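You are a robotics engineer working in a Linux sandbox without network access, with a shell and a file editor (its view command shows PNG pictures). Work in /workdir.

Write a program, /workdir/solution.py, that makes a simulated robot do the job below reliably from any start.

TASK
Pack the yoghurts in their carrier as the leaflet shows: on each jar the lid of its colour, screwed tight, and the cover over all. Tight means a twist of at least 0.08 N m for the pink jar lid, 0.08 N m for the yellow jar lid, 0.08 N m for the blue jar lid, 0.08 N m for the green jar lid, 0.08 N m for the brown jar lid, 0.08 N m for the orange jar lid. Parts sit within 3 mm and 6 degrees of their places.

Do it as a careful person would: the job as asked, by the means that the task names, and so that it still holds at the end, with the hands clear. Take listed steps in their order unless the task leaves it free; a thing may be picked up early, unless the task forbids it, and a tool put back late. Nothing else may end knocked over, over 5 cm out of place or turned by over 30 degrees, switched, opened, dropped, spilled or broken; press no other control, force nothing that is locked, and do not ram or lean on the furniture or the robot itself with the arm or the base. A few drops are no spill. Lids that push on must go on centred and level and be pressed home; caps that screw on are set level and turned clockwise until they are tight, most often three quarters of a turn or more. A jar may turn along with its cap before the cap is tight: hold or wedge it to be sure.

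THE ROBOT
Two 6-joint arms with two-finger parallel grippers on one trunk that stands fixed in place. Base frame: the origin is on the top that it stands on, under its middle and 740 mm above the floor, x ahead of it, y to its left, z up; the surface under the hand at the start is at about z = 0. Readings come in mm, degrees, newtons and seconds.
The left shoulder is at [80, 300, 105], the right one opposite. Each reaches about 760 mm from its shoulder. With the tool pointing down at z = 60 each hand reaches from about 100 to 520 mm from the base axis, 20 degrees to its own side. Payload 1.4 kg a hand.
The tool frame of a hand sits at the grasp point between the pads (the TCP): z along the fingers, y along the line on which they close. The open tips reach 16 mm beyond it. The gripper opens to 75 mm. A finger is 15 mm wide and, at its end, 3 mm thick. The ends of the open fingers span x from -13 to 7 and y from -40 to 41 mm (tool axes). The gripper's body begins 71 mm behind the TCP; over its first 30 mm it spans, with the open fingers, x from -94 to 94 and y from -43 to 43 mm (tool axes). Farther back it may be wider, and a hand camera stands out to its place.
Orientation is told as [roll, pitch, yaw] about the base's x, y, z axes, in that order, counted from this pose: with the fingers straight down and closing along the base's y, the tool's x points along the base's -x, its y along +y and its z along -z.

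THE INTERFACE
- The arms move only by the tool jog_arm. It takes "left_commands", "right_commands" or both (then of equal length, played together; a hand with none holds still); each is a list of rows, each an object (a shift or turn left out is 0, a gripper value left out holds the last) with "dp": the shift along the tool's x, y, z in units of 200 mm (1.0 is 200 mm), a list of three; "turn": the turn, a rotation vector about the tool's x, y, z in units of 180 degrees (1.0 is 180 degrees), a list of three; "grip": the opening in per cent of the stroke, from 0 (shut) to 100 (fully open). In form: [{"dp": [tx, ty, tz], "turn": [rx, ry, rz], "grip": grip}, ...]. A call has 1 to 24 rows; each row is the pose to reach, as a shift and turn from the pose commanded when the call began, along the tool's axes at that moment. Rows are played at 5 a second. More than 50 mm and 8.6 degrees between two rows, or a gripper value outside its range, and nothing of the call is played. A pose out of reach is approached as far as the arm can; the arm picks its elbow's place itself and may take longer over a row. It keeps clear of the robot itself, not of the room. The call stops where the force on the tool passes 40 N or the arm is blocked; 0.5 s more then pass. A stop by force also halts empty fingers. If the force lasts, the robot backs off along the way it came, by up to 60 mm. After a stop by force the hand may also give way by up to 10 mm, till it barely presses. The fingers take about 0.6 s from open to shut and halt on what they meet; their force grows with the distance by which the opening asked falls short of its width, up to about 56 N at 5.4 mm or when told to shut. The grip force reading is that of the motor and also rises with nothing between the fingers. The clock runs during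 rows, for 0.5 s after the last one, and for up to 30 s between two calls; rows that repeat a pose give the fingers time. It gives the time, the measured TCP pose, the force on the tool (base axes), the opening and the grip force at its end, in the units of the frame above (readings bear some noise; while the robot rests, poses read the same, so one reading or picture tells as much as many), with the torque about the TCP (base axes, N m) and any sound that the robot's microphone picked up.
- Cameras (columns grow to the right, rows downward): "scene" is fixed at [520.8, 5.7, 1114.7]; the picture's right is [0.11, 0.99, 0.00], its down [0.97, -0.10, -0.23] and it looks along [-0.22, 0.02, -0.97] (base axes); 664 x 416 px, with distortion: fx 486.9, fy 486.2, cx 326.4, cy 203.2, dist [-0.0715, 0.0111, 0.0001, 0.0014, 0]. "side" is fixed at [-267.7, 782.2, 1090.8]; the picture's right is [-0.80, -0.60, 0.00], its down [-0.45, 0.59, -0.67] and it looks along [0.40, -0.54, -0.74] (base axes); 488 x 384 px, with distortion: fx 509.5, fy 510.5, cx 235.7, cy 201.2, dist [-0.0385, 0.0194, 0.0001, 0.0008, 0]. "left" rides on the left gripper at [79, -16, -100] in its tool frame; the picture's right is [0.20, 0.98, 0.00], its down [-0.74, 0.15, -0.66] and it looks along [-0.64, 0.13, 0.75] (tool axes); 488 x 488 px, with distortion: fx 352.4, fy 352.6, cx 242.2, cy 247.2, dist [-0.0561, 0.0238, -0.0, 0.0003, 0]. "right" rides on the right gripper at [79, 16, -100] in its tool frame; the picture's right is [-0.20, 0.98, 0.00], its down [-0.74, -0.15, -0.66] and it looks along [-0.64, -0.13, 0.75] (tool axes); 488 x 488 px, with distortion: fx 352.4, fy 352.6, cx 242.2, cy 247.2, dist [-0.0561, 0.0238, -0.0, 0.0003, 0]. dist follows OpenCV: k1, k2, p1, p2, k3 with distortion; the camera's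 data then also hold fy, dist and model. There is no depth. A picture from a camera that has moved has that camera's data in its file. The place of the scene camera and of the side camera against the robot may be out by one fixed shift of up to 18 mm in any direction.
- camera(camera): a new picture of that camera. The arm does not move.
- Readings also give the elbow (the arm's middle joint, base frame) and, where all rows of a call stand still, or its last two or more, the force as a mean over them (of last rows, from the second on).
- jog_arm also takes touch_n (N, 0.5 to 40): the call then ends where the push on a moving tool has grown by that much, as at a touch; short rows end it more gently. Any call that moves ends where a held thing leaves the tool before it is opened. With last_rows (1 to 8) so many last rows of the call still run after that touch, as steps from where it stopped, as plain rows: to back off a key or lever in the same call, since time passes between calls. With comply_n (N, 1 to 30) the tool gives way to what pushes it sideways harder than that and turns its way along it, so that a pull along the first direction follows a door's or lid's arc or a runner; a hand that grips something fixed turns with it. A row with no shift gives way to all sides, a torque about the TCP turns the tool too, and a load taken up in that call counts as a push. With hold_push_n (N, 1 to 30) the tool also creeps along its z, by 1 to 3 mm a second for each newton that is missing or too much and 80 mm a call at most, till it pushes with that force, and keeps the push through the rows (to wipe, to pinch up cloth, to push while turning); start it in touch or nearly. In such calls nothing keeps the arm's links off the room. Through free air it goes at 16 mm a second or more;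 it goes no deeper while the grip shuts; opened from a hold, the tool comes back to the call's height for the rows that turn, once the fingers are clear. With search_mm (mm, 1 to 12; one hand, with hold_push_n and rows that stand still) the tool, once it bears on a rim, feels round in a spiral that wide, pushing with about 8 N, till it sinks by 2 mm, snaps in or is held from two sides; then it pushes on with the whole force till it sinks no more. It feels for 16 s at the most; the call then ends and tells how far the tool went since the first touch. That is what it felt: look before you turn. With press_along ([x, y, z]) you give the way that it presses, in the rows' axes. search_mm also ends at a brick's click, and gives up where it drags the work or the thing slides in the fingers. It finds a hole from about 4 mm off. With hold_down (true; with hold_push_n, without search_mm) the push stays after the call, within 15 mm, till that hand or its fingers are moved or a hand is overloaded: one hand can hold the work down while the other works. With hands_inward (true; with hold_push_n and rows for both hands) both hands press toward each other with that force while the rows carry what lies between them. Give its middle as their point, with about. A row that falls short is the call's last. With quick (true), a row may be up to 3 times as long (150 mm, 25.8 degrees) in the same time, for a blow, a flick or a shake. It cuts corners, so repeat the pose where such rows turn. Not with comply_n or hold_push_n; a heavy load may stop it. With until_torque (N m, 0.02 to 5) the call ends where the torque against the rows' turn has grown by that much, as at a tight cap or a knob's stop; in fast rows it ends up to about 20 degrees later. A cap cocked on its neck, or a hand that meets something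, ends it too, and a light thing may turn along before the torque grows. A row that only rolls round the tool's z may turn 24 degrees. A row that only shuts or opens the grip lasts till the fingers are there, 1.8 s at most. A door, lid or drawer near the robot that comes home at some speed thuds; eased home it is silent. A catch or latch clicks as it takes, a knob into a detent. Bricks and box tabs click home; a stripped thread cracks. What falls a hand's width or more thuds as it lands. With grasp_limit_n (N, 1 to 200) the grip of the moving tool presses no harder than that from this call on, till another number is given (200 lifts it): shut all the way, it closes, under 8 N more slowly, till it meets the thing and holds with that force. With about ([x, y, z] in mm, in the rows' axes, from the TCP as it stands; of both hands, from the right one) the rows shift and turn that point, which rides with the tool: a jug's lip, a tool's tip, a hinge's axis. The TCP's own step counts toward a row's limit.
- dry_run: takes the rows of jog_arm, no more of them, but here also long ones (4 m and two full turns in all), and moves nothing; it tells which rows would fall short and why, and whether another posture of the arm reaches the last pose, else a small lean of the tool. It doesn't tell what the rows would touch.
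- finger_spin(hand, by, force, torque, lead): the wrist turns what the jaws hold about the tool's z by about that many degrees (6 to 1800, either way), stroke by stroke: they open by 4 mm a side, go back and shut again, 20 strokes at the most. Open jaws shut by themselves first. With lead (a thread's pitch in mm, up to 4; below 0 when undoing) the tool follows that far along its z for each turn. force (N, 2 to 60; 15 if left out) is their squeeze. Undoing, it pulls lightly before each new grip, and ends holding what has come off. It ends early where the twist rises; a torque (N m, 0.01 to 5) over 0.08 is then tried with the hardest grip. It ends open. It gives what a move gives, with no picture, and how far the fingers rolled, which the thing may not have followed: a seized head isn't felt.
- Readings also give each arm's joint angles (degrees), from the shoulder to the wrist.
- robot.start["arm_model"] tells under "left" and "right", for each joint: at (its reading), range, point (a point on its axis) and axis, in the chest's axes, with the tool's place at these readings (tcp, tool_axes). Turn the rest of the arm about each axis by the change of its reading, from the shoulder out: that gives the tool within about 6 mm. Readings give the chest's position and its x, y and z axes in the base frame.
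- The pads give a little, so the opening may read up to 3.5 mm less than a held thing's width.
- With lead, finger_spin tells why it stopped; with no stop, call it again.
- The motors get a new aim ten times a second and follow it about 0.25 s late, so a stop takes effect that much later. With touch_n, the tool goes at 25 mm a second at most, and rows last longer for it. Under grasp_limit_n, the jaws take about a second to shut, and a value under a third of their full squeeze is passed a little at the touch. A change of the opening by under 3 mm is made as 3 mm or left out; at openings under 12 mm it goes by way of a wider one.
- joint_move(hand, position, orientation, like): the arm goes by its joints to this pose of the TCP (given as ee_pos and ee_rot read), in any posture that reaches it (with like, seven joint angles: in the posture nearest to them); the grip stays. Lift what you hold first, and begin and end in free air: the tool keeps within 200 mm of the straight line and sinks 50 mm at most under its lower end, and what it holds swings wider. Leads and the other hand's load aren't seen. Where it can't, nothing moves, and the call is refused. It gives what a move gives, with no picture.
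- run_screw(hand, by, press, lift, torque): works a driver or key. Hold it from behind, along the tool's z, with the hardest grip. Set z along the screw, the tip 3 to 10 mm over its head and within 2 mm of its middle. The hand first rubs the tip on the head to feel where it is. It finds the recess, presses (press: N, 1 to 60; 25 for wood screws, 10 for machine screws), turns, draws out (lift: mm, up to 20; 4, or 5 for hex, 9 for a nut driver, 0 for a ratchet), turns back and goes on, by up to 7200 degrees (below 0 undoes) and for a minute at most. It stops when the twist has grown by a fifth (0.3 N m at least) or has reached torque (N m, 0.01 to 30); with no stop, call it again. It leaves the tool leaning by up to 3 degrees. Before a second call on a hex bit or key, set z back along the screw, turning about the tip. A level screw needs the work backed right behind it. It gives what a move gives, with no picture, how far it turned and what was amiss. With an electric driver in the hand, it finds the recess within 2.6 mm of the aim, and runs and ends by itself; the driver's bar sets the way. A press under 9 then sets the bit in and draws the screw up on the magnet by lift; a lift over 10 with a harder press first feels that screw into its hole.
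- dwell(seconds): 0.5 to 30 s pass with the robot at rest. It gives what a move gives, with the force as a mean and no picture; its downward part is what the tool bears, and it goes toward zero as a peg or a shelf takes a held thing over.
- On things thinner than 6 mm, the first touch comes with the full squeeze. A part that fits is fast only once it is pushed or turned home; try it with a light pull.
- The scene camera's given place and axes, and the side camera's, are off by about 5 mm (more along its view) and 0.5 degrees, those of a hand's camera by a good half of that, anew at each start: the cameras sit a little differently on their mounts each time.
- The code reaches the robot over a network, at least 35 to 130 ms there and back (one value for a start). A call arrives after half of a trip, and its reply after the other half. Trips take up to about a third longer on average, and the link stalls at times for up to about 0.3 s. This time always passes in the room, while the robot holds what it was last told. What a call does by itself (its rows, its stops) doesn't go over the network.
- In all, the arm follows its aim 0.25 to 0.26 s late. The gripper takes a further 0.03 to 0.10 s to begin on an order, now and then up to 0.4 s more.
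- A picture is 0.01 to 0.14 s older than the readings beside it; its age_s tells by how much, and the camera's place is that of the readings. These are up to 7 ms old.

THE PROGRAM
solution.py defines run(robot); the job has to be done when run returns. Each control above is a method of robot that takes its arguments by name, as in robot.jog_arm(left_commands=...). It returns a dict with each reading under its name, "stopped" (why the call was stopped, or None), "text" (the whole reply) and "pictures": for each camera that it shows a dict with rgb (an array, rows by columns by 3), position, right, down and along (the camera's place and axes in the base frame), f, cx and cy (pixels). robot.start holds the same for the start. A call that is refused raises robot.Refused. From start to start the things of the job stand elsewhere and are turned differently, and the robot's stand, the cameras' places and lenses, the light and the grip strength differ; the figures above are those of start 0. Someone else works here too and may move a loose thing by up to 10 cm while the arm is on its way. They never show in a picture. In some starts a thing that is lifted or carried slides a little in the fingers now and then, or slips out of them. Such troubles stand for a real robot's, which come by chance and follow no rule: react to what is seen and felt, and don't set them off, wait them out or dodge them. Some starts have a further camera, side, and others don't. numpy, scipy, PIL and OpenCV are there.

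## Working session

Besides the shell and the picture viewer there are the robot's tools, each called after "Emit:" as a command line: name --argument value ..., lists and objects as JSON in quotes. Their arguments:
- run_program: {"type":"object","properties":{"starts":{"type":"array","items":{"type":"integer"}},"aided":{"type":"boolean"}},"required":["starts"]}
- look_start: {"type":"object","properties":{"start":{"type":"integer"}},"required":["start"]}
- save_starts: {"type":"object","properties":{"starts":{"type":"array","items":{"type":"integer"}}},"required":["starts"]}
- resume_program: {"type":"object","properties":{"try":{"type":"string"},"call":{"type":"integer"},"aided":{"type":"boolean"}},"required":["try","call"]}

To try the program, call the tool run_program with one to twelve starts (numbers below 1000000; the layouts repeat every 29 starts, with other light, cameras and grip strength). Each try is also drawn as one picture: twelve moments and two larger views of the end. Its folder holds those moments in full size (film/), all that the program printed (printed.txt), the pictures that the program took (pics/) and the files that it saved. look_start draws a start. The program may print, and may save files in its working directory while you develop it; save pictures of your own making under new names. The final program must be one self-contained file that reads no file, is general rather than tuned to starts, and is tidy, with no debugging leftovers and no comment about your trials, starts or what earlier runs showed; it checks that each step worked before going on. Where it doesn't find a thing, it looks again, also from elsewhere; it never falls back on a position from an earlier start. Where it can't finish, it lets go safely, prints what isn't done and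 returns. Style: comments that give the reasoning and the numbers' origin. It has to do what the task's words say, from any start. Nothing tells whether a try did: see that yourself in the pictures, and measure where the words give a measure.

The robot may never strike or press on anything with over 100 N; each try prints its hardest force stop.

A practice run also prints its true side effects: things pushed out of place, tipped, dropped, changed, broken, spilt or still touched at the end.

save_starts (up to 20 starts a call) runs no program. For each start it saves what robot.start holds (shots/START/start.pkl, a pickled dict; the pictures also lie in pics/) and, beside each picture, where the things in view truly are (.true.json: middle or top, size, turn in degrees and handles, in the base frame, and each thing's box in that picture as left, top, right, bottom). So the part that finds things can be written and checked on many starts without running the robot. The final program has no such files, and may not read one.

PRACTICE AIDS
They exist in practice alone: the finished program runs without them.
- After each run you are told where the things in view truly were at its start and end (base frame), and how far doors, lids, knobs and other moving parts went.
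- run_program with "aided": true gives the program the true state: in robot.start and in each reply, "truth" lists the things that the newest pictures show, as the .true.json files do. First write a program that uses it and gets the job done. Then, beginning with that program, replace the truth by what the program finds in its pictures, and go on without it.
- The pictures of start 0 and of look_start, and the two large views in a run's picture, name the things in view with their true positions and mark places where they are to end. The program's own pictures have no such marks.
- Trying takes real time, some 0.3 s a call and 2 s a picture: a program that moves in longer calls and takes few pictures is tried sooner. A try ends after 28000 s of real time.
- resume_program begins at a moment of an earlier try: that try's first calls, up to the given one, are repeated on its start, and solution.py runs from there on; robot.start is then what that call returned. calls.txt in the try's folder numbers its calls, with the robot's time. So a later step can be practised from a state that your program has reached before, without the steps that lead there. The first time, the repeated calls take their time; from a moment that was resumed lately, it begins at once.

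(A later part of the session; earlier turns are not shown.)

```bash
cd /workdir && cat src/70_look.py src/75_track.py
```

```text
# ---------------------------------------------------------------- moving about and looking

class Observer:
    """Moves the arms through free air and keeps the room up to date with what their cameras see."""

    def __init__(self, robot):
        self.link, self.room = Link(robot), Room()
        self.arms = self.room.arms = [Arm(self.link, 'left'), Arm(self.link, 'right')]
        self.carrier, self.cover = Thing('carrier'), Thing('cover')
        self.jars = {colour: Thing('jar', colour) for colour in POCKETS}
        self.lids = {colour: Thing('lid', colour) for colour in POCKETS}
        self.room.things = [self.carrier, self.cover, *self.jars.values(), *self.lids.values()]
        self.lens = {}                          # for each arm a view that stands for any taken with open fingers
        self.sightings = []

    def free_arms(self):
        return [arm for arm in self.arms if not arm.held]

    def shoot(self, arm):
        picture = self.link.call('camera', camera=arm.name)['pictures'][arm.name]
        blockers = [prism for other in self.arms for prism in (other.trunk(other.q) if other is arm else other.prisms(other.q))]
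        view = View(arm, picture, blockers)
        self.notice(view)
        return view

    def travel(self, arm, q, opening=None):
        """Takes an arm to these joint angles, after the other one has made way."""
        for other in self.arms:
            if other is not arm:
                self.park(other)
        self.move(arm, q, opening)

    def move(self, arm, q, opening=None):
        if np.isnan(q).any():
            raise Trouble(f'a pose is out of the {arm.name} arm\'s reach')
        path = route(self.room, arm, arm.clamp(q), max(arm.width, opening or 0))
        if path is None:
            raise Trouble(f'the {arm.name} arm has no free way')
        arm.follow(path[1:], 30. if arm.held else 40., opening)
        arm.find_aim()

    def park(self, arm):
        if not arm.parked and not arm.has_cover:
            self.move(arm, PARKED)

    def viewpoints(self, arm, targets, distances):
        """Joint angles from which the arm can safely look at one of the targets, with a cost for each."""
        q = arm.solve(np.concatenate([sweet_poses(arm, target, distances) for target in targets]))
        q = q[arm.slack(q) > 1]
        q = q[altitude(arm, q) > SAFE_HEIGHT]
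        gap = self.room.clearance(arm, q, FULL_OPENING)
        return q[gap > 14], (crowding(gap, AMPLE) + .3 * crowding(arm.slack(q), 8))[gap > 14]

    def in_sight(self, arm, q, points, ignore=()):
        """For each row of joint angles and each point: whether it would show, and the way from it to the camera."""
        lens = self.lens[arm]
        tool, shoulder, elbow = skeleton(arm.base, q)[:3]
        camera = tool @ lens.eye
        roomy = lens.cached('roomy', lambda: cv2.erode(lens.free, np.ones((21, 21))))
        shows = sample(roomy, lens.pixels(carry(inv(camera), points))) > .5
        way = camera[:, None, :3, 3] - points
        row, point = np.nonzero(shows)
        steps = np.minimum([20, 40, 65, 95, 130, 170, 220, 280], norm(way[row, point])[:, None])
        probes = points[point, None] + unit(way[row, point])[:, None] * steps[..., None]
        offset, upper = probes - shoulder[row, None], unit(elbow - shoulder)[row, None]
        along = np.clip((offset * upper).sum(-1, keepdims=True), 0, UPPER_ARM)
        balls = np.concatenate([probes, np.zeros(probes.shape[:-1] + (1,))], -1)
        clear = gaps(balls, self.room.obstacles(arm, ignore) + arm.pedestal()) > 6
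        shows[row, point] = (clear & (norm(offset - along * upper) > 55)).all(1)
        return shows, way

    def look_from(self, arm, q, cost):
        """A view from the cheapest of these joint angles that the arm can get to."""
        for k in np.argsort(cost)[:4]:
            try:
                self.travel(arm, q[k], FULL_OPENING)
            except Trouble as trouble:
                print(trouble)
                continue
            return self.shoot(arm)
        return None

    def wake(self):
        """The hands start just over the things, so they first rise."""
        for arm in self.arms:
            self.lens[arm] = self.shoot(arm)
            arm.follow([arm.q + [0, -14, 0, 0, 0, 0]], opening=FULL_OPENING)
            arm.find_aim()

    def note_carrier(self, view, search=True):
        at = see_carrier(view, self.carrier.at, search=search) if view else None
        if at is not None:
            self.sightings.append((view, inv(view.at) @ at))
            self.carrier.at = at
        return at is not None

    def recalibrate(self, views=()):
        self.carrier.at = calibrate(self.arms, self.sightings)
        for arm in self.arms:
            arm.landmark = self.carrier.at
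        for view in (*self.lens.values(), *views):
            view.update()

    def find_carrier(self, arm):
        for x, y in (360, 30), (470, 60), (340, -130), (340, 190), (240, 20), (480, -150), (480, 220):
            q, cost = self.viewpoints(arm, [(x, y, 48)], (320, 380))
            slant = angle_between(arm.forward(q)[:, :3, 3] - (x, y, 48), UP)
            if self.note_carrier(self.look_from(arm, q, cost + (slant / 25) ** 2 + (norm(q - arm.q) / 150) ** 2)):
                return True
        return False

    def calibrate_on_carrier(self):
        """Views of the carrier with the wrist turned every way tell the joints' offsets from the camera's."""
        views = []
        for arm in self.arms:
            if self.carrier.at is None and not self.find_carrier(arm):
                continue
            for lean, roll, distance, slant in ((0, 0, 300, 36), (0, 85, 230, 24), (35, 30, 220, 45),
                                                (0, 0, 220, 60), (-35, -30, 220, 45), (0, -85, 230, 24)):
                top = carry(self.carrier.at, CARRIER_TOP * UP[None])
                q, cost = self.viewpoints(arm, top, (200, 230, 260, 300, 360))
                way = (arm.forward(q) @ told_eye(arm.side))[:, :3, 3] - top
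                cost += (((q[:, 4] - lean) / 14) ** 2 + ((q[:, 5] - roll) / 30) ** 2 +
                         ((norm(way) - distance) / 60) ** 2 + ((angle_between(way, UP) - slant) / 20) ** 2)
                views.append(self.look_from(arm, q, cost))
                if not self.note_carrier(views[-1]):
                    self.find_carrier(arm)
        if len(self.sightings) < 4:
            raise Trouble('the carrier was not found')
        views = [view for view in views if view]
        self.recalibrate(views)
        return views

    def sweep(self, cells, looks=1.6, earlier=()):
        """Takes a few views in which each of the cells shows about so many times, and yields them one by one."""
        def worth(arm, q):
            shows, way = self.in_sight(arm, q, cells)
            slant = np.interp(angle_between(way, UP), (10, 28, 48, 68), (.4, 1, 1, 0))      # bands show from the side
            return shows * np.minimum(1, 340 / norm(way)) ** 2 * slant

        need = np.full(len(cells), looks)
        for view in earlier:
            need -= .5 * worth(view.arm, (view.q_read + view.arm.offsets)[None])[0]
        random, pool = np.random.default_rng(len(self.sightings) + int(self.link.readings['time'])), []
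        for arm in self.free_arms():
            own = cells[norm((cells - arm.base)[:, :2]) < 620]
            if len(own):
                targets = own[random.permutation(len(own))[:40]]
                q, cost = self.viewpoints(arm, targets, (220, 290, 350, 410))
                picked = random.permutation(len(q))[:900]
                pool += zip([arm] * len(picked), q[picked], 1 / (1 + .3 * cost[picked]), worth(arm, q[picked]))
        chosen = []
        while pool and len(chosen) < 20:
            need = np.maximum(need, 0)
            gains = [share * (np.minimum(seen, need) * need).sum() for _, _, share, seen in pool]
            if max(gains) < min(2.5, .1 * len(cells)):
                break
            chosen.append(pool.pop(int(np.argmax(gains))))
            need -= chosen[-1][3]
        for arm in sorted(self.arms, key=lambda a: -abs(a.q - PARKED).max()):
            todo = [q for owner, q, _, _ in chosen if owner is arm]
            while todo:
                q = todo.pop(int(np.argmin([norm(q - arm.q) for q in todo])))
                view = self.look_from(arm, q[None], [0])
                if view:
                    yield view

    def table_cells(self):
        x, y = combinations(np.arange(90, 601, 42.5), np.arange(-420, 461, 40))
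        return np.c_[x, y, np.full(len(x), 25.)]


# ---------------------------------------------------------------- knowing where the things are

class Tracker(Observer):
    """Finds the things, and checks in every picture that they are still where they were."""

    def in_the_way(self, *but):
        """Prisms round the things that may hide something, a little lean so that they spare their own edges."""
        prisms = [prism for thing in self.room.things if thing.at is not None and thing not in but
                  for prism in thing.prisms(less=2.5)]
        return prisms + [prism for arm in self.arms if arm.held not in but for prism in arm.load_prisms(arm.q)]

    def survey(self):
        self.wake()
        views = self.calibrate_on_carrier()
        for view in self.sweep(self.table_cells(), earlier=list(views)):
            views.append(view)
            self.note_carrier(view, search=False)
        self.recalibrate(views)
        self.sightings.clear()
        self.room.board = see_board(views)
        self.room.leaflets, self.room.wall = see_fixtures(views, self.room.board)
        self.find([thing for thing in self.room.things if thing.at is None], views)

    def resting(self, thing, at):
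        """A prior for a thing that seems to stand flat, or None. Only on the board's rim is a slight tilt real."""
        floor, to_rim = (value[0] for value in self.room.floor_under(at[None, :3, 3]))
        height = floor + {'jar': JAR_HALF[2], 'lid': LID_HALF, 'cover': COVER_HALF[2]}[thing.kind]
        if tilt(at) > (14 if to_rim > 36 else 8) or at[2, 3] > height + 14:
            return None
        spread = 2.5 if to_rim > 6 else 12
        return lambda poses: np.c_[np.degrees(poses[:, :2, 2]), (poses[:, 2, 3] - height) / spread]

    def track(self, thing, views):
        """Updates a loose thing's pose, if the last of these views shows it about where it was."""
        prisms = self.in_the_way(thing)
        at, share = refit(thing, thing.at, views, self.resting(thing, thing.at), prisms)
        if share > .45:
            thing.at, thing.doubted = thing.alike(at, thing.at), False
        return share > .45

    def packed(self):
        return [thing for thing in self.room.things if thing.seat is not None]

    def laden_outline(self, at, view):
        """What is packed hides some of the carrier's edges, but has edges of its own."""
        parts = [edges for thing in self.packed() for edges in moved_edges(outline_of(thing), at, thing.seat, view)]
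        for edges in parts:
            edges.weight *= .5
        return carrier_outline(at, view) + parts

    def put_carrier(self, at):
        self.carrier.at = at
        for thing in self.packed():
            thing.at = at @ thing.seat

    def track_carrier(self, view):
        """Refines the carrier's pose from whatever shows of it, and tells whether nothing speaks against it.

        From one posture to the next an arm finds it within 1.5 mm and half a degree of the same place."""
        arm = view.arm
        self.put_carrier(arm.landmark)
        at, support = snap(arm.landmark, [view], self.laden_outline, (7, 5, 3, 2, 2),
                           staying_near(arm.landmark, 1.5, .5), self.in_the_way(self.carrier, self.cover))
        on_steps, seen = support[0]
        if on_steps < .45 * (seen - 15):
            return False
        self.put_carrier(at)
        arm.landmark = arm.landmark @ twist(untwist(inv(arm.landmark) @ at) * on_steps / (on_steps + 100))
        return True

    def search_carrier(self, view):
        """Looks for the carrier anywhere in a view, and tells whether it is there."""
        at = see_carrier(view, view.arm.landmark, True, outline=self.laden_outline, prisms=lambda at: [
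            prism for thing in self.packed() for prism in thing.prisms(at @ thing.seat, 2.5)])
        if at is None:
            return False
        moved = untwist(inv(view.arm.landmark) @ at)
        if norm(moved[:2]) > 3 or abs(moved[5]) > 1:
            for arm in self.arms:
                arm.landmark = arm.landmark @ shift(*moved[:2]) @ turn(2, moved[5])
        self.put_carrier(view.arm.landmark)
        self.carrier.doubted = False
        return True

    def track_held(self, view):
        """Updates the pose of the held lid or jar in the hand, where it may have slid or swung between the pads."""
        arm, thing = view.arm, view.arm.held
        across = np.round(arm.grip[1, :3]) if thing.kind == 'jar' else unit(arm.grip[1, :3] * (1, 1, 0))

        def colour_at(grips):
            return LOOPS[thing.kind].overlap(loop_pose(thing, view.tool @ grips), view, thing.colour)

        def fit(grip, reaches):
            def between_pads(poses):
                now = inv(view.tool) @ poses
                return np.c_[now[:, 1, 3] / 1.5, np.degrees(now[:, 1, :3] - across) / 1.5,
                             (now[:, :3, 3] - grip[:3, 3]) / 5, np.degrees(now[:, :3, 2] - grip[:3, 2]) / 5]

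            at, share = refit(thing, view.tool @ grip, [view], between_pads, reaches=reaches)
            shown, coloured = colour_at(inv(view.tool) @ at)
            return share * coloured / (shown + 30), inv(view.tool) @ at

        worth, grip = fit(arm.grip, (3, 2, 1.5, 1, 1))
        if worth < .7:
            x, z, pitch = combinations(*[np.arange(-20, 21, 4)] * 2, np.arange(-40, 41, 10))
            grips = shift(x, 0, z) @ pose(p=arm.grip[:3, 3]) @ turn(1, pitch) @ pose(arm.grip[:3, :3])
            shown, coloured = colour_at(grips)
            nearer = norm(arm.grip[:3, 3] - view.eye[:3, 3]) / norm(grips[:, :3, 3] - view.eye[:3, 3])
            gain = nearer ** 2 * (coloured - .5 * shown) - (x * x + z * z + pitch * pitch / 4) / 15
            fits = [fit(grips[k], (4, 3, 2, 1, 1)) for k in np.argsort(-gain)[:6]]
            worth, grip = max([(worth + .03, grip)] + fits, key=lambda fit: fit[0])
        if worth > .4:
            arm.grip = thing.alike(grip, arm.grip)
        self.worth = worth
        return worth > .4

    def track_cover(self, view, guess):
        """The pose of the cover over the carrier, or None. The guess rests on the other arm's calibration."""
        at, share = refit(self.cover, guess, [view], staying_near(guess, 5, 2.5), self.in_the_way(self.cover),
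                          (10, 7, 4, 2.5, 1.5, 1.5))
        return at if share > .45 else None

    def notice(self, view):
        """Doubts the things that should show plainly in this view and don't."""
        for thing in self.room.things if self.room.board is not None else ():
            if thing.at is None or thing.seat is not None or thing.doubted or thing.doubts > 1:
                continue
            if norm(thing.at[:3, 3] - view.at[:3, 3]) > 400:
                continue
            prisms = self.in_the_way(thing)
            if thing.kind in LOOPS:
                at, loop = loop_pose(thing, thing.at), LOOPS[thing.kind]
                shown, coloured = loop.overlap(at, view, thing.colour)
                gone = shown > 450 and coloured < .2 * shown and not hidden(view, carry(at, loop.ring[::4]), prisms).any()
            else:
                outline = cover_outline if thing is self.cover else carrier_outline
                on_steps, seen = snap(thing.at, [view], outline, (5, 3, 1.5), level_prior(2), prisms)[1][0]
                gone = seen > (50 if thing is self.cover else 120) and on_steps < .4 * seen
            if gone:
                thing.doubt()

    def look_closely(self, place, thing, unlike=(), arm=None):
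        """A view of a thing at a place, from a side unlike the given camera positions, by this arm if it can."""
        large = thing.kind not in LOOPS
        points = sunflower(12) * 125 + np.outer(np.resize([-35, 35], 12), UP) if large else sunflower(12) * 42
        points = place + np.r_[np.zeros((1, 3)), points]
        axis = UP if thing.at is None else thing.at[:3, 2]
        options = []
        for candidate in self.free_arms():
            q, cost = self.viewpoints(candidate, [place], (260, 310, 360) if large else (180, 215, 250, 300, 360))
            if len(q):
                shows, way = self.in_sight(candidate, q, points, [thing])
                cost += 10 * (1 - shows.mean(1)) + (norm(way[:, 0]) / (260 if large else 170)) ** 2
                cost += 4 * crowding(np.sin(np.radians(angle_between(way[:, 0], axis))), .7)
                cost += sum(3 * crowding(angle_between(way[:, 0], camera - place), 45) for camera in unlike)
                options.append((candidate, q, cost + (norm(q - candidate.q) / 200) ** 2 + 2 * (candidate is not arm)))
        for option in sorted(options, key=lambda option: option[2].min()):
            view = self.look_from(*option)
            if view:
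                return [view]
        return []

    def look_twice(self, place, thing, arm=None):
        views = self.look_closely(place, thing, arm=arm)
        return views + self.look_closely(place, thing, [view.at[:3, 3] for view in views], arm)

    def accept(self, thing, worth, at, views):
        if worth > .35:
            thing.at = at
            self.track(thing, views if thing is self.cover else best_views(views, at[:3, 3], thing.colour))
            thing.doubted = worth < .5
        return worth > .35

    def identify(self, things, views):
        """Finds these things in the views. Places that have a missing colour but no clear shape get a closer look."""
        if self.cover in things:
            self.accept(self.cover, *see_cover(views, self.room, self.carrier.at), views[-1:])
        unclear = []
        for colour in POCKETS:
            pair = self.lids[colour], self.jars[colour]

            def missing():
                return [thing for thing in pair if thing in things and thing.at is None]

            def known():
                return [thing for thing in pair if thing.at is not None]

            for place in colour_places(views, colour, self.room, known) if missing() else ():
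                worth, at, thing = max(((*find_pot(thing, place, views), thing) for thing in missing()),
                                       key=lambda fit: fit[0])
                if not self.accept(thing, worth, at, views):
                    unclear.append((place, pair))
                if not missing():
                    break
        for place, pair in unclear:
            missing = [thing for thing in pair if thing in things and thing.at is None]
            close = self.look_twice(place, missing[0]) if missing else []
            known = [thing for thing in pair if thing.at is not None]
            for place in colour_places(close, pair[0].colour, self.room, lambda: known):
                worth, at, thing = max(((*find_pot(thing, place, close), thing) for thing in missing),
                                       key=lambda fit: fit[0])
                if self.accept(thing, worth, at, close):
                    break

    def find(self, things, views=(), near=None):
        """Looks for things: in the given views, near a place, and then all over the table, twice."""
        for thing in things:
            thing.at, thing.doubted = None, False
        cells = self.table_cells()
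        areas = [cells, cells] if near is None else [cells[norm((cells - near)[:, :2]) < 150], cells, cells]
        views = list(views)
        while True:
            if views:
                self.identify([thing for thing in things if thing.at is None], views)
            if not areas or all(thing.at is not None for thing in things):
                return
            views = list(self.sweep(areas.pop(0), 2.))

    def find_carrier_again(self):
        tried = []
        for way in 0, 0, 100, 100, 100:
            place = self.carrier.at[:3, 3] + way * rot(2, 120 * len(tried))[:, 0]
            for view in self.look_closely(place, self.carrier, tried):
                if self.search_carrier(view):
                    return
                tried.append(view.at[:3, 3])
        raise Trouble('the carrier was not found again')

    def locate(self, thing, arm=None, unlike=()):
        """Makes sure of a loose thing's pose by looking at it anew, and gives the views that show it."""
        for _ in range(2):
            if thing.at is None:
                self.find([thing])
            if thing.at is None:
                break
            before = thing.at
            views = self.look_closely(before[:3, 3], thing, unlike, arm)
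            sure = views and not thing.doubted and (thing.kind != 'jar' or tilt(before) < 30)
            if sure and self.track(thing, views) and norm(untwist(inv(before) @ thing.at)) < 9:
                return views
            views += self.look_closely(before[:3, 3], thing, [view.at[:3, 3] for view in views], arm)
            if views:
                fit = fit_cover(before, views) if thing is self.cover else find_pot(thing, before[:3, 3], views)
                if self.accept(thing, *fit, views):
                    thing.doubted = False
                    thing.doubts *= norm((thing.at - before)[:3, 3]) < 15
                    return views
            self.find([thing], views, before[:3, 3])
        raise Trouble(f'the {thing.name} was not found')

    def review(self):
        """Looks after the things that are in doubt."""
        for thing in self.room.things:
            if thing.doubted and thing is self.carrier:
                self.find_carrier_again()
            elif thing.doubted and thing.at is not None:
                self.locate(thing)
```

```bash
cd /workdir && cat src/80_pack.py; cat dev/rec.py dev/data.py
```

```text
# ---------------------------------------------------------------- doing the job

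RIM = {'jar': 30., 'lid': 10.5, 'cover': 8.}    # how high over its seat each kind stands if it misses the opening
ENTRY = {'jar': 18., 'lid': 0., 'cover': -4.}   # the height first aimed at: the soft arm then pushes with 5 N at most
STUCK = {'jar': 25., 'lid': 7.5, 'cover': 3.5}  # a lid that has gone over the neck rests on the thread, at 4.5
TIGHTENING = .15                                # N m; the task asks for 0.08, and the reading is rough
THREAD = 455.                                   # as measured, a lid gets tight after so many degrees
STROKE_ROW = 7.5


def thread_height(lid):
    return max(1 - lid.turned / THREAD, 0) * (LID_LOOSE - LID_TIGHT)


class Packer(Tracker):
    """Brings each thing to its seat, looking before every step and checking after it."""

    def seat(self, thing):
        return self.carrier.at @ seat_of(thing)

    def height(self, arm):
        """How high over its seat the held thing is."""
        return (inv(self.seat(arm.held)) @ arm.tool @ arm.grip)[2, 3]

    def is_seated(self, thing, at):
        """The task allows 3 mm; a thing that is not home is off by much more than that, or leans."""
        off = inv(self.seat(thing)) @ at
        return norm(off[:2, 3]) < 8 and off[2, 3] < (6 if thing.kind == 'jar' else 3) and \
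            tilt(off) < (8 if thing.kind == 'jar' else 1.5)

    def check_surroundings(self, place):
        for thing in self.room.things:
            if thing.doubted and thing.at is not None and min(p.distance(place) for p in thing.prisms()) < 170:
                raise Trouble(f'the {thing.name} is not where it was')

    def check_carrier(self, view):
        if not self.track_carrier(view):
            self.carrier.doubt()
        if self.carrier.doubted:
            raise Trouble('the carrier is not where it was')

    def holder(self, thing):
        return next((arm for arm in self.arms if arm.held is thing), None)

    def holds(self, arm):
        """The pads give, so that a held thing reads up to 3.5 mm narrower than it is."""
        widths = {'jar': 2 * JAR_HALF, 'lid': [2 * LID_RADIUS] * 3, 'cover': 2 * COVER_BAR.half}[arm.held.kind]
        return -4.5 < arm.width - widths[np.argmax(abs(arm.grip[1, :3]))] < 2.5

    def check_hold(self, arm):
        if not self.holds(arm):
            raise Trouble(f'the {arm.held.name} is not held as it should be')

    def shut(self, arm, thing):
        grip = inv(arm.tool) @ thing.at
        arm.set_opening(0, grasp_limit_n=GRASPS[thing.kind].force)
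        grip[1, 3] = 0                          # shutting has centred it
        arm.held, arm.grip, thing.at = thing, grip, None
        self.check_hold(arm)

    def grasp(self, arm, thing, grasp):
        """Takes the hand from the standoff to its grasp and shuts it there."""
        tool = thing.at @ grasp
        if np.isinf(way_costs(self.room, arm, thing, tool[None], BACKING_OUT[:2], GRASPS[thing.kind].opening)[0]):
            raise Trouble(f'the way to the {thing.name} is not free')
        arm.steer(tool)
        self.shut(arm, thing)

    def take(self, arm, thing, grasp, views):
        self.travel(arm, arm.solve(thing.at @ grasp @ shift(z=-STANDOFF)), GRASPS[thing.kind].opening)
        for leeway in 10, 5:
            before, views = thing.at, views + [self.shoot(arm)]
            if not self.track(thing, views) or norm((thing.at - before)[:3, 3]) > leeway:
                thing.doubt()
            self.check_surroundings(before[:3, 3])
            arm.steer(thing.at @ grasp @ shift(z=-30), 4)
        self.grasp(arm, thing, grasp)
        if thing is self.cover:
            arm.nudge(z=50, step=8)
        else:
            arm.nudge(z=12, step=6)
            arm.straight(arm.forward(arm.q_aim) @ shift(z=12 - STANDOFF))
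        self.check_hold(arm)
        if thing is not self.cover:
            self.track_held(self.shoot(arm))

    def let_go(self, arm, opening):
        """Eases the strain in the soft arm first, or the hand would jump as it opens."""
        thing = arm.held
        at = arm.tool @ arm.grip
        arm.straight(arm.tool)
        arm.set_opening(opening)
        arm.held, thing.at, thing.doubts = None, at, 0
        arm.straight(arm.tool @ shift(z=-STANDOFF))

    def set_down(self, arm, at):
        thing, tool = arm.held, at @ inv(arm.grip)
        self.travel(arm, arm.solve(shift(z=8) @ tool @ shift(z=10 - STANDOFF)))
        self.check_hold(arm)
        if thing is not self.cover:
            self.track_held(self.shoot(arm))
        self.check_surroundings(at[:3, 3])
        arm.steer(shift(z=10) @ at @ inv(arm.grip))
        arm.nudge(z=-20 if thing.kind == 'jar' else -16, step=5)        # a jar's weight has to leave the arm too
        self.let_go(arm, GRASPS[thing.kind].opening)
        thing.at = at

    def watch_cover(self, holder, guess):
        """The cover fills the picture of the hand that holds it, so the other arm looks at it and the carrier."""
        watcher = next(arm for arm in self.arms if arm is not holder)
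        views = [] if watcher.parked else [self.shoot(watcher)]
        tried = []
        for _ in range(3):
            for view in views or self.look_closely(self.seat(self.cover)[:3, 3], self.cover, tried, watcher):
                self.check_carrier(view)
                at = self.track_cover(view, guess)
                if at is not None:
                    return at
                tried.append(view.at[:3, 3])
            views = []
        raise Trouble('the cover was not seen over the carrier')

    def look_at_work(self, arm):
        """One picture shows both the held thing and the carrier, so that the errors of the arm that takes it cancel."""
        self.check_hold(arm)
        if arm.has_cover:
            arm.grip = inv(arm.tool) @ self.watch_cover(arm, arm.tool @ arm.grip)
        else:
            view = self.shoot(arm)
            self.track_held(view)
            self.check_carrier(view)

    def over_seat(self, arm, turned, height):
        """The tool's pose when it holds its thing so high over the seat, and turned so far against it."""
        return self.seat(arm.held) @ shift(z=height) @ turn(2, turned) @ inv(arm.grip)

    def approach(self, arm, turned):
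        """Brings the held thing over its seat, with a look at the carrier from a safe height first."""
        hover = HOVER[arm.held.kind]
        lookouts = raised(arm.solve(self.over_seat(arm, turned, hover)), np.arange(2, 24, 2))
        good = (altitude(arm, lookouts, arm.load()) > SAFE_HEIGHT + 4) & (arm.slack(lookouts) > 0)
        self.travel(arm, lookouts[np.argmax(good)])
        self.look_at_work(arm)
        self.move(arm, arm.solve(self.over_seat(arm, turned, hover)))
        self.line_up(arm, turned, hover)

    def line_up(self, arm, turned, height):
        """What is left after this is small enough to be put right on the way down."""
        for _ in range(3):
            arm.settle(self.over_seat(arm, turned, height))
            self.look_at_work(arm)
            off = untwist(inv(self.over_seat(arm, turned, height) @ arm.grip) @ arm.tool @ arm.grip)
            if norm(off[:2]) < 3 and norm(off[3:]) < 2:
                return

    def sink(self, arm, turned, height):
        arm.glide([self.over_seat(arm, turned, z) for z in np.linspace(self.height(arm), height, 4)])

    def feel_round(self, arm):
        """Rubs the thing round on the rim. The circles are wide, as friction keeps it some 5 mm behind its aim."""
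        share = np.arange(1, 49) / 48
        radius, way = 10 * np.sin(np.pi * share), 4 * 2 * np.pi * share
        middle = pose(p=(arm.tool @ arm.grip)[:3, 3])
        moves = shift(radius * np.cos(way), radius * np.sin(way)) @ turn(2, .25 * radius * np.sin(2.5 * way))
        q = arm.solve(middle @ moves @ inv(middle) @ arm.forward(arm.q_aim))
        if np.isfinite(q).all():
            arm.follow_rows(arm.clamp(q))

    def insert(self, arm, turned):
        thing = arm.held
        self.sink(arm, turned, ENTRY[thing.kind])
        if self.height(arm) > STUCK[thing.kind]:
            self.feel_round(arm)
        if self.height(arm) > STUCK[thing.kind]:
            raise Trouble(f'the {thing.name} stands on the rim')

    def seat_jar(self, arm, turned):
        jar = arm.held
        self.insert(arm, turned)
        arm.nudge(z=-self.height(arm) - 6, step=5)
        if self.height(arm) > 5:
            raise Trouble(f'the {jar.name} sticks in its pocket')
        self.let_go(arm, 62)
        view = self.shoot(arm)
        self.track_carrier(view)
        jar.at = self.seat(jar) @ turn(2, turned)
        if refit(jar, jar.at, [view], staying_near(jar.at, 1.5, 1), self.in_the_way(jar), (3, 2, 1))[1] < .4:
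            jar.doubted = True
            raise Trouble(f'the {jar.name} is not seen in its pocket')
        jar.seat = seat_of(jar)

    def seat_cover(self, arm, turned):
        self.sink(arm, turned, RIM['cover'] + 8)
        self.line_up(arm, turned, RIM['cover'] + 8)
        self.insert(arm, turned)
        self.look_at_work(arm)
        if not self.is_seated(self.cover, arm.tool @ arm.grip):
            raise Trouble('the cover is not down on the carrier')
        self.let_go(arm, FULL_OPENING)
        self.cover.at = self.watch_cover(arm, self.cover.at)
        if not self.is_seated(self.cover, self.cover.at):
            raise Trouble('the cover did not stay down')
        self.cover.seat = seat_of(self.cover)

    def arc(self, arm, lid, start, angles):
        """Joint angles that take the tool from a pose clockwise round a lid's axis, as far as there is room."""
        seat = self.seat(lid)
        tools = seat @ turn(2, -angles) @ inv(seat) @ start
        q = arm.solve(tools)
        gap = self.room.clearance(arm, q, GRASPS['lid'].opening, ignore=[lid, self.jars[lid.colour]])
        return q[np.cumprod((gap > 0) & (arm.slack(arm.solve(tools @ shift(z=-STANDOFF))) > -1)) > 0]

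    def stroke(self, arm):
        """The rows of a clockwise stroke. It aims 3 mm low, to push lightly and to follow the lid down its thread."""
        seat = self.seat(arm.held)
        start = inv(seat) @ arm.tool
        start[:3, 3] -= (*(start @ arm.grip)[:2, 3], 3)
        return self.arc(arm, arm.held, seat @ start, STROKE_ROW * np.arange(1, 25))

    def swing_back(self, arm):
        """Opens the fingers, goes back round the lid and takes it again."""
        lid, grasp = arm.held, inv(arm.grip)
        middle = inv(self.seat(lid)) @ arm.tool @ arm.grip
        expected = thread_height(lid)
        lid.at = self.seat(lid) @ shift(z=np.clip(middle[2, 3], expected - 2, expected + 2)) @ turn(2, heading(middle))
        count = int(np.clip((THREAD - lid.turned + 60) / STROKE_ROW, 8, 24))
        q = self.arc(arm, lid, lid.at @ grasp, -STROKE_ROW * np.arange(1, count + 1))
        arm.held = None
        arm.set_opening(GRASPS['lid'].opening)
        if len(q) < 4:
            raise Trouble(f'there is no room to turn the {lid.name}')
        lid.at = lid.at @ turn(2, STROKE_ROW * len(q))
        arm.follow_rows(q)
        arm.steer(lid.at @ grasp, 2.5)
        self.shut(arm, lid)

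    def tighten(self, arm):
        """Turns the lid until it stalls twice in a row. The wrist's friction can feign one stop, and a lid that
        stalls well before the thread's end has to do so again in a fresh grip."""
        lid, stalls = arm.held, 0
        for _ in range(24):
            if len(self.stroke(arm)) < 4 or stalls > 1:
                self.swing_back(arm)
            q, before = self.stroke(arm), arm.tool
            if not len(q):
                break
            stopped = arm.play(q, until_torque=TIGHTENING)
            angle = wrap(-heading(arm.tool @ inv(before)) - 90, 360) + 90
            lid.turned += angle
            self.check_hold(arm)
            stalls = 0 if not stopped or 'torque' not in stopped else stalls + 1 if angle < 12 else 1
            if stalls > (1 if lid.turned > THREAD - 50 else 3):
                lid.tight = True
                return self.let_go(arm, GRASPS['lid'].opening)
            if lid.turned > 2 * THREAD:
                lid.seat, lid.turned = None, 0.
                raise Trouble(f'the {lid.name} does not catch on its thread')
        raise Trouble(f'the {lid.name} does not get tight')

    def seat_lid(self, arm, turned):
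        self.insert(arm, turned)
        arm.held.seat = seat_of(arm.held)
        self.tighten(arm)

    def regrip_lid(self, lid):
        """Takes a lid that is on its jar in the way that allows the longest stroke."""
        options, grasps = [], GRASPS['lid']
        for arm in self.arms:
            costs = way_costs(self.room, arm, lid, variants(lid, self.seat(lid)[None], grasps.poses)[0], BACKING_OUT,
                              grasps.opening)
            costs += grasps.costs[:, None] + 4 * crowding(stroke_steps(costs), 12) + arm.parked
            grasp, turned = np.unravel_index(np.argmin(costs), costs.shape)
            options.append((costs.min(), arm, variants(lid, pose()[None], grasps.poses)[0, grasp, turned]))
        _, arm, grasp = min(options, key=lambda option: option[0])
        self.travel(arm, arm.solve(self.seat(lid) @ grasp @ shift(z=-STANDOFF)), grasps.opening)
        self.check_carrier(self.shoot(arm))
        lid.at = self.seat(lid) @ shift(z=thread_height(lid))
        self.grasp(arm, lid, grasp)
        return arm

    def fetch(self, thing, setbacks):
        """Takes a thing from where it lies, and gives the plan for it; None if it proves to be packed already."""
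        if thing.at is None or thing.doubted:
            self.locate(thing)
        if thing.kind != 'lid' and self.is_seated(thing, thing.at):
            thing.seat = seat_of(thing)
            return None
        plan = Plan(self.room, thing, self.seat(thing), setbacks)
        arm, grasp = plan.pick() or (None, None)
        camera = [] if arm is None else [(thing.at @ grasp @ shift(z=-STANDOFF) @ told_eye(arm.side))[:3, 3]]
        views = self.locate(thing, arm, camera)
        choice = plan.pick()
        if choice is None:
            raise Trouble(f'there is no way to take the {thing.name}')
        self.take(choice[0], thing, choice[1], views)
        return plan

    def deliver(self, arm, plan, may_pack):
        thing, choice = arm.held, plan.place(arm, may_pack)
        if choice is None:
            raise Trouble(f'there is no place for the {thing.name}')
        packs, at = choice
        if not packs:
            return self.set_down(arm, at)
        turned = heading(inv(self.seat(thing)) @ at)
        self.approach(arm, turned)
        {'jar': self.seat_jar, 'lid': self.seat_lid, 'cover': self.seat_cover}[thing.kind](arm, turned)

    def back_off(self):
        """After trouble each hand rises. It first lets go of a lid that is on its thread, which would take the jar
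        along, and of a thing that it has lost."""
        for arm in self.arms:
            thing = arm.held
            if thing and (thing.seat is not None or not self.holds(arm)):
                arm.held, thing.at, thing.doubted = None, arm.tool @ arm.grip, thing.seat is None
                arm.set_opening(min(max(arm.width + 12, 62), FULL_OPENING))
            start = arm.tool
            if altitude(arm, arm.q, arm.load()) < SAFE_HEIGHT:
                for up, back in ([(66, 0)] if arm.has_cover else []) + (
                        [(40, 0), (25, 20), (0, 40)] if arm.held else [(0, 45), (20, 25), (30, 0)]):
                    way = shift(z=up) @ start @ shift(z=-back)
                    if arm.slack(arm.solve(way)) > 0:
                        arm.play(arm.rows_along([arm.q_aim, arm.solve(start), *arm.solve(
                            shift(z=up * np.array([.3, .6, 1])) @ start @ shift(z=-back * np.array([.3, .6, 1])))], 12))
                        break

    def pack(self, thing):
        setbacks = misses = 0
        for _ in range(14):
            try:
                self.review()
                if thing.seat is not None:
                    self.tighten(self.regrip_lid(thing))
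                elif self.holder(thing):
                    misses += 1
                    self.deliver(self.holder(thing), Plan(self.room, thing, self.seat(thing), setbacks), misses < 3)
                else:
                    plan, misses = self.fetch(thing, setbacks), 0
                    if plan:
                        self.deliver(self.holder(thing), plan, True)
            except Trouble as trouble:
                print(trouble)
                setbacks += 1
                self.back_off()
            if thing.done:
                self.carrier.doubts = 0
                return True
        return False


def run(robot):
    packer = Packer(robot)
    packer.survey()
    for thing in (*packer.jars.values(), *packer.lids.values(), packer.cover):
        packer.pack(thing)
    for arm in packer.arms:
        packer.park(arm)


# ---- practice hooks
import builtins, pickle, time, traceback, os, functools, resource
np.set_printoptions(precision=1, suppress=True, linewidth=220)
_REC, _T0, _P = [], time.time(), [None]
def print(*a):
    open('log.txt', 'a').write(f'[{len(_REC)}] ' + ' '.join(f'{x:.2f}' if isinstance(x, float) else str(x) for x in a) + '\n')
def _put(e):
    _REC.append(0)
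    with open('rec.pkl', 'ab') as f: pickle.dump(e, f)
    if len(_REC) > _MAXCALLS or time.time() - _T0 > _MAXREAL: raise SystemExit('practice limit')
_MAXCALLS, _MAXREAL = 1200, 3300
def _state():
    p = _P[0]
    return dict(arms={a.name: dict(offsets=a.offsets, mount=a.mount, base=a.base, white=a.white, aim=a.aim, aim_known=a.aim_known, first_q=a.first_q, landmark=a.landmark, grip=a.grip, held=a.held and a.held.name) for a in p.arms},
                things={t.name: (t.at, t.seat, t.doubted, t.doubts) for t in p.room.things}, room=(p.room.board, p.room.wall, p.room.leaflets))
_call = Link.call
def _rec_call(self, control, **kw):
    t0 = time.time(); st = _state()
    if time.process_time() > 900: raise SystemExit('practice cpu limit')
    try: reply = _call(self, control, **kw)
    except Trouble as e:
        _put(dict(control=control, kw=kw, refused=str(e), state=st)); raise
    d = {k: v for k, v in reply.items() if k not in ('pictures', 'arm_model')}
    pics = {c: dict(p, rgb=cv2.imencode('.png', p['rgb'])[1]) for c, p in (reply.get('pictures') or {}).items()}
    _put(dict(control=control, kw=kw, reply=d, pics=pics, real=time.time() - t0, tag=getattr(self, 'tag', ''), state=st))
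    for t in reply.get('truth') or []: self.truth[t['name']] = t
    for l in reply.get('text', '').split('\n'):
        if any(w in l for w in ('leant', 'out of reach', 'sound', 'heard', 'thud', 'crack')): print('!!', l[:200])
    if reply.get('stopped') and 'until_torque' not in kw: print('!! stopped', reply['stopped'])
    return reply
Link.call = _rec_call
_init = Observer.__init__
def _rec_init(self, robot):
    _init(self, robot); _P[0] = self; self.link.truth = {t['name']: t for t in robot.start.get('truth') or []}
    _put(dict(control='start', kw={}, reply={k: v for k, v in robot.start.items() if k not in ('pictures', 'arm_model')},
                     pics={c: dict(p, rgb=cv2.imencode('.png', p['rgb'])[1]) for c, p in (robot.start.get('pictures') or {}).items()}))
Observer.__init__ = _rec_init
def _dump(): pass
def _tn(t): return {'jar': f'{t.colour} yoghurt jar', 'lid': f'{t.colour} jar lid', 'cover': 'carrier cover', 'carrier': 'yoghurt carrier'}[t.kind]
def _err(t, at=None):
    at = t.at if at is None else at
    T = _P[0].link.truth.get(_tn(t))
    if at is None: return f'{t.name}: unknown'
    s = f'{t.name} {at[:3, 3].round()} tilt {tilt(at):.0f}'
    return s + (f" err {(at[:3, 3] - T['centre']).round()} truetilt {T['tilt']}" if T else '')
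def _rel(t):
    T, C = (_P[0].link.truth.get(_tn(x)) for x in (t, _P[0].carrier))
    if not T or not C: return ''
    y = C['yaw'] + 180 * round((heading(_P[0].carrier.at) - C['yaw']) / 180)
    return f"true off seat {(np.array(T['centre']) - C['centre']) @ rot(2, y) - seat_of(t)[:3, 3]} yaw {wrap(T['yaw'] - C['yaw'], 90):.0f} tilt {T['tilt']}"
def _trace(cls, name, before=None, after=None):
    f = getattr(cls, name, None)
    if f is None: return
    @functools.wraps(f)
    def g(self, *a, **k):
        link = _P[0].link; old = getattr(link, 'tag', ''); link.tag = old + '/' + name
        if before: print(name, before(self, *a, **k))
        try: r = f(self, *a, **k)
        finally: link.tag = old
        if after:
            s = after(self, r, *a, **k)
            if s: print(name, '->', s)
        return r
    setattr(cls, name, g)
def _pitch(t, grasp): return f'pitch {np.degrees(np.arctan2(grasp[2, 0], -grasp[2, 2])):.0f} h {grasp[2, 3]:.0f}'
_trace(Packer, 'survey', after=lambda s, r: '\n   ' + '\n   '.join(_err(t) + (' doubted' if t.doubted else '') for t in s.room.things))
_trace(Packer, 'pack', lambda s, t: f'==== {t.name} real {time.time() - _T0:.0f} cpu {time.process_time():.0f} mem {resource.getrusage(0).ru_maxrss // 1000}', lambda s, r, t: (_dump(), f'{r} {_rel(t)}')[1])
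_trace(Packer, 'find', lambda s, things, *a, **k: [t.name for t in things][:3])
_trace(Packer, 'locate', after=lambda s, r, t, *a, **k: f'{len(r)} views ' + _err(t))
_trace(Packer, 'take', lambda s, arm, t, g, v: f'{arm.name} {_pitch(t, g)}', lambda s, r, arm, t, g, v: f'w {arm.width} {_pitch(t, inv(arm.grip))} grip {arm.grip[:3, 3]} ' + _err(t, arm.tool @ arm.grip))
_trace(Packer, 'set_down', lambda s, arm, at: f'{at[:3, 3]} tilt {tilt(at):.0f}')
_trace(Packer, 'look_at_work', after=lambda s, r, arm: f'off seat {(inv(s.seat(arm.held)) @ arm.tool @ arm.grip)[:3, 3]} tilt {tilt(inv(s.seat(arm.held)) @ arm.tool @ arm.grip):.1f} yaw {wrap(heading(inv(s.seat(arm.held)) @ arm.tool @ arm.grip), 90):.1f} grip {arm.grip[:3, 3]} {_pitch(0, inv(arm.grip))} | {_rel(arm.held)}')
for _n in ('line_up', 'approach', 'seat_jar', 'seat_lid', 'seat_cover', 'tighten', 'swing_back', 'regrip_lid', 'calibrate_on_carrier', 'review', 'back_off', 'fetch', 'watch_cover'): _trace(Packer, _n)
_hd = lambda s, arm: (lambda o: f'at {o[:3, 3]} tilt {tilt(o):.1f} yaw {wrap(heading(o), 90):.1f} F {arm.reading("ft_force")}')(inv(s.seat(arm.held)) @ arm.tool @ arm.grip)
_trace(Packer, 'sink', after=lambda s, r, arm, *a: _hd(s, arm))
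_trace(Packer, 'feel_round', after=lambda s, r, arm, *a: _hd(s, arm))
_play = Arm.play
def _rec_play(self, q, opening=None, **o):
    b = self.tool; r = _play(self, q, opening, **o)
    if 'until_torque' in o: print('   stroke', len(q), 'turned', -heading(self.tool @ inv(b)), 'before', self.held.turned, (r or '')[:18], 'h', _P[0].height(self), self.reading('wrist_torque'), 'w', self.width)
    return r
Arm.play = _rec_play
_run = run
def run(robot):
    try: _run(robot)
    except BaseException: print(traceback.format_exc())
    print(f'END real {time.time() - _T0:.0f} cpu {time.process_time():.0f}'); _dump()

def _run(robot):
    p = Packer(robot); p.survey()
    for t in p.jars.values():
        if t.at is not None:
            p.link.tag = 'close ' + t.colour
            try: p.look_twice(t.at[:3, 3], t)
            except Trouble as e: print(e)
    p.link.tag = ''
    for t in p.room.things: t.doubted = t.doubted and t.kind in ('cover', 'carrier')
    _in = Packer.insert
    def insert(self, arm, turned):
        rng = np.random.default_rng(int(p.link.readings['time'] * 10))
        for size in 0, 2.5, 5:
            a = rng.uniform(0, 6.28); off = shift(size * np.cos(a), size * np.sin(a)) @ turn(2, size * rng.choice([-.2, .2]))
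            print('TEST offset', untwist(off))
            g = arm.grip; arm.grip = g @ turn(2, -turned) @ inv(off) @ turn(2, turned)
            self.sink(arm, turned, ENTRY['cover']); arm.grip = g
            h = self.height(arm); self.look_at_work(arm); arm.grip = g
            if h > STUCK['cover']:
                self.feel_round(arm); self.look_at_work(arm); arm.grip = g
            arm.nudge(z=16 - ENTRY['cover'], step=5); self.line_up(arm, turned, 16)
        Packer.insert = _in
        _in(self, arm, turned)
    Packer.insert = insert
    p.pack(p.cover)
```

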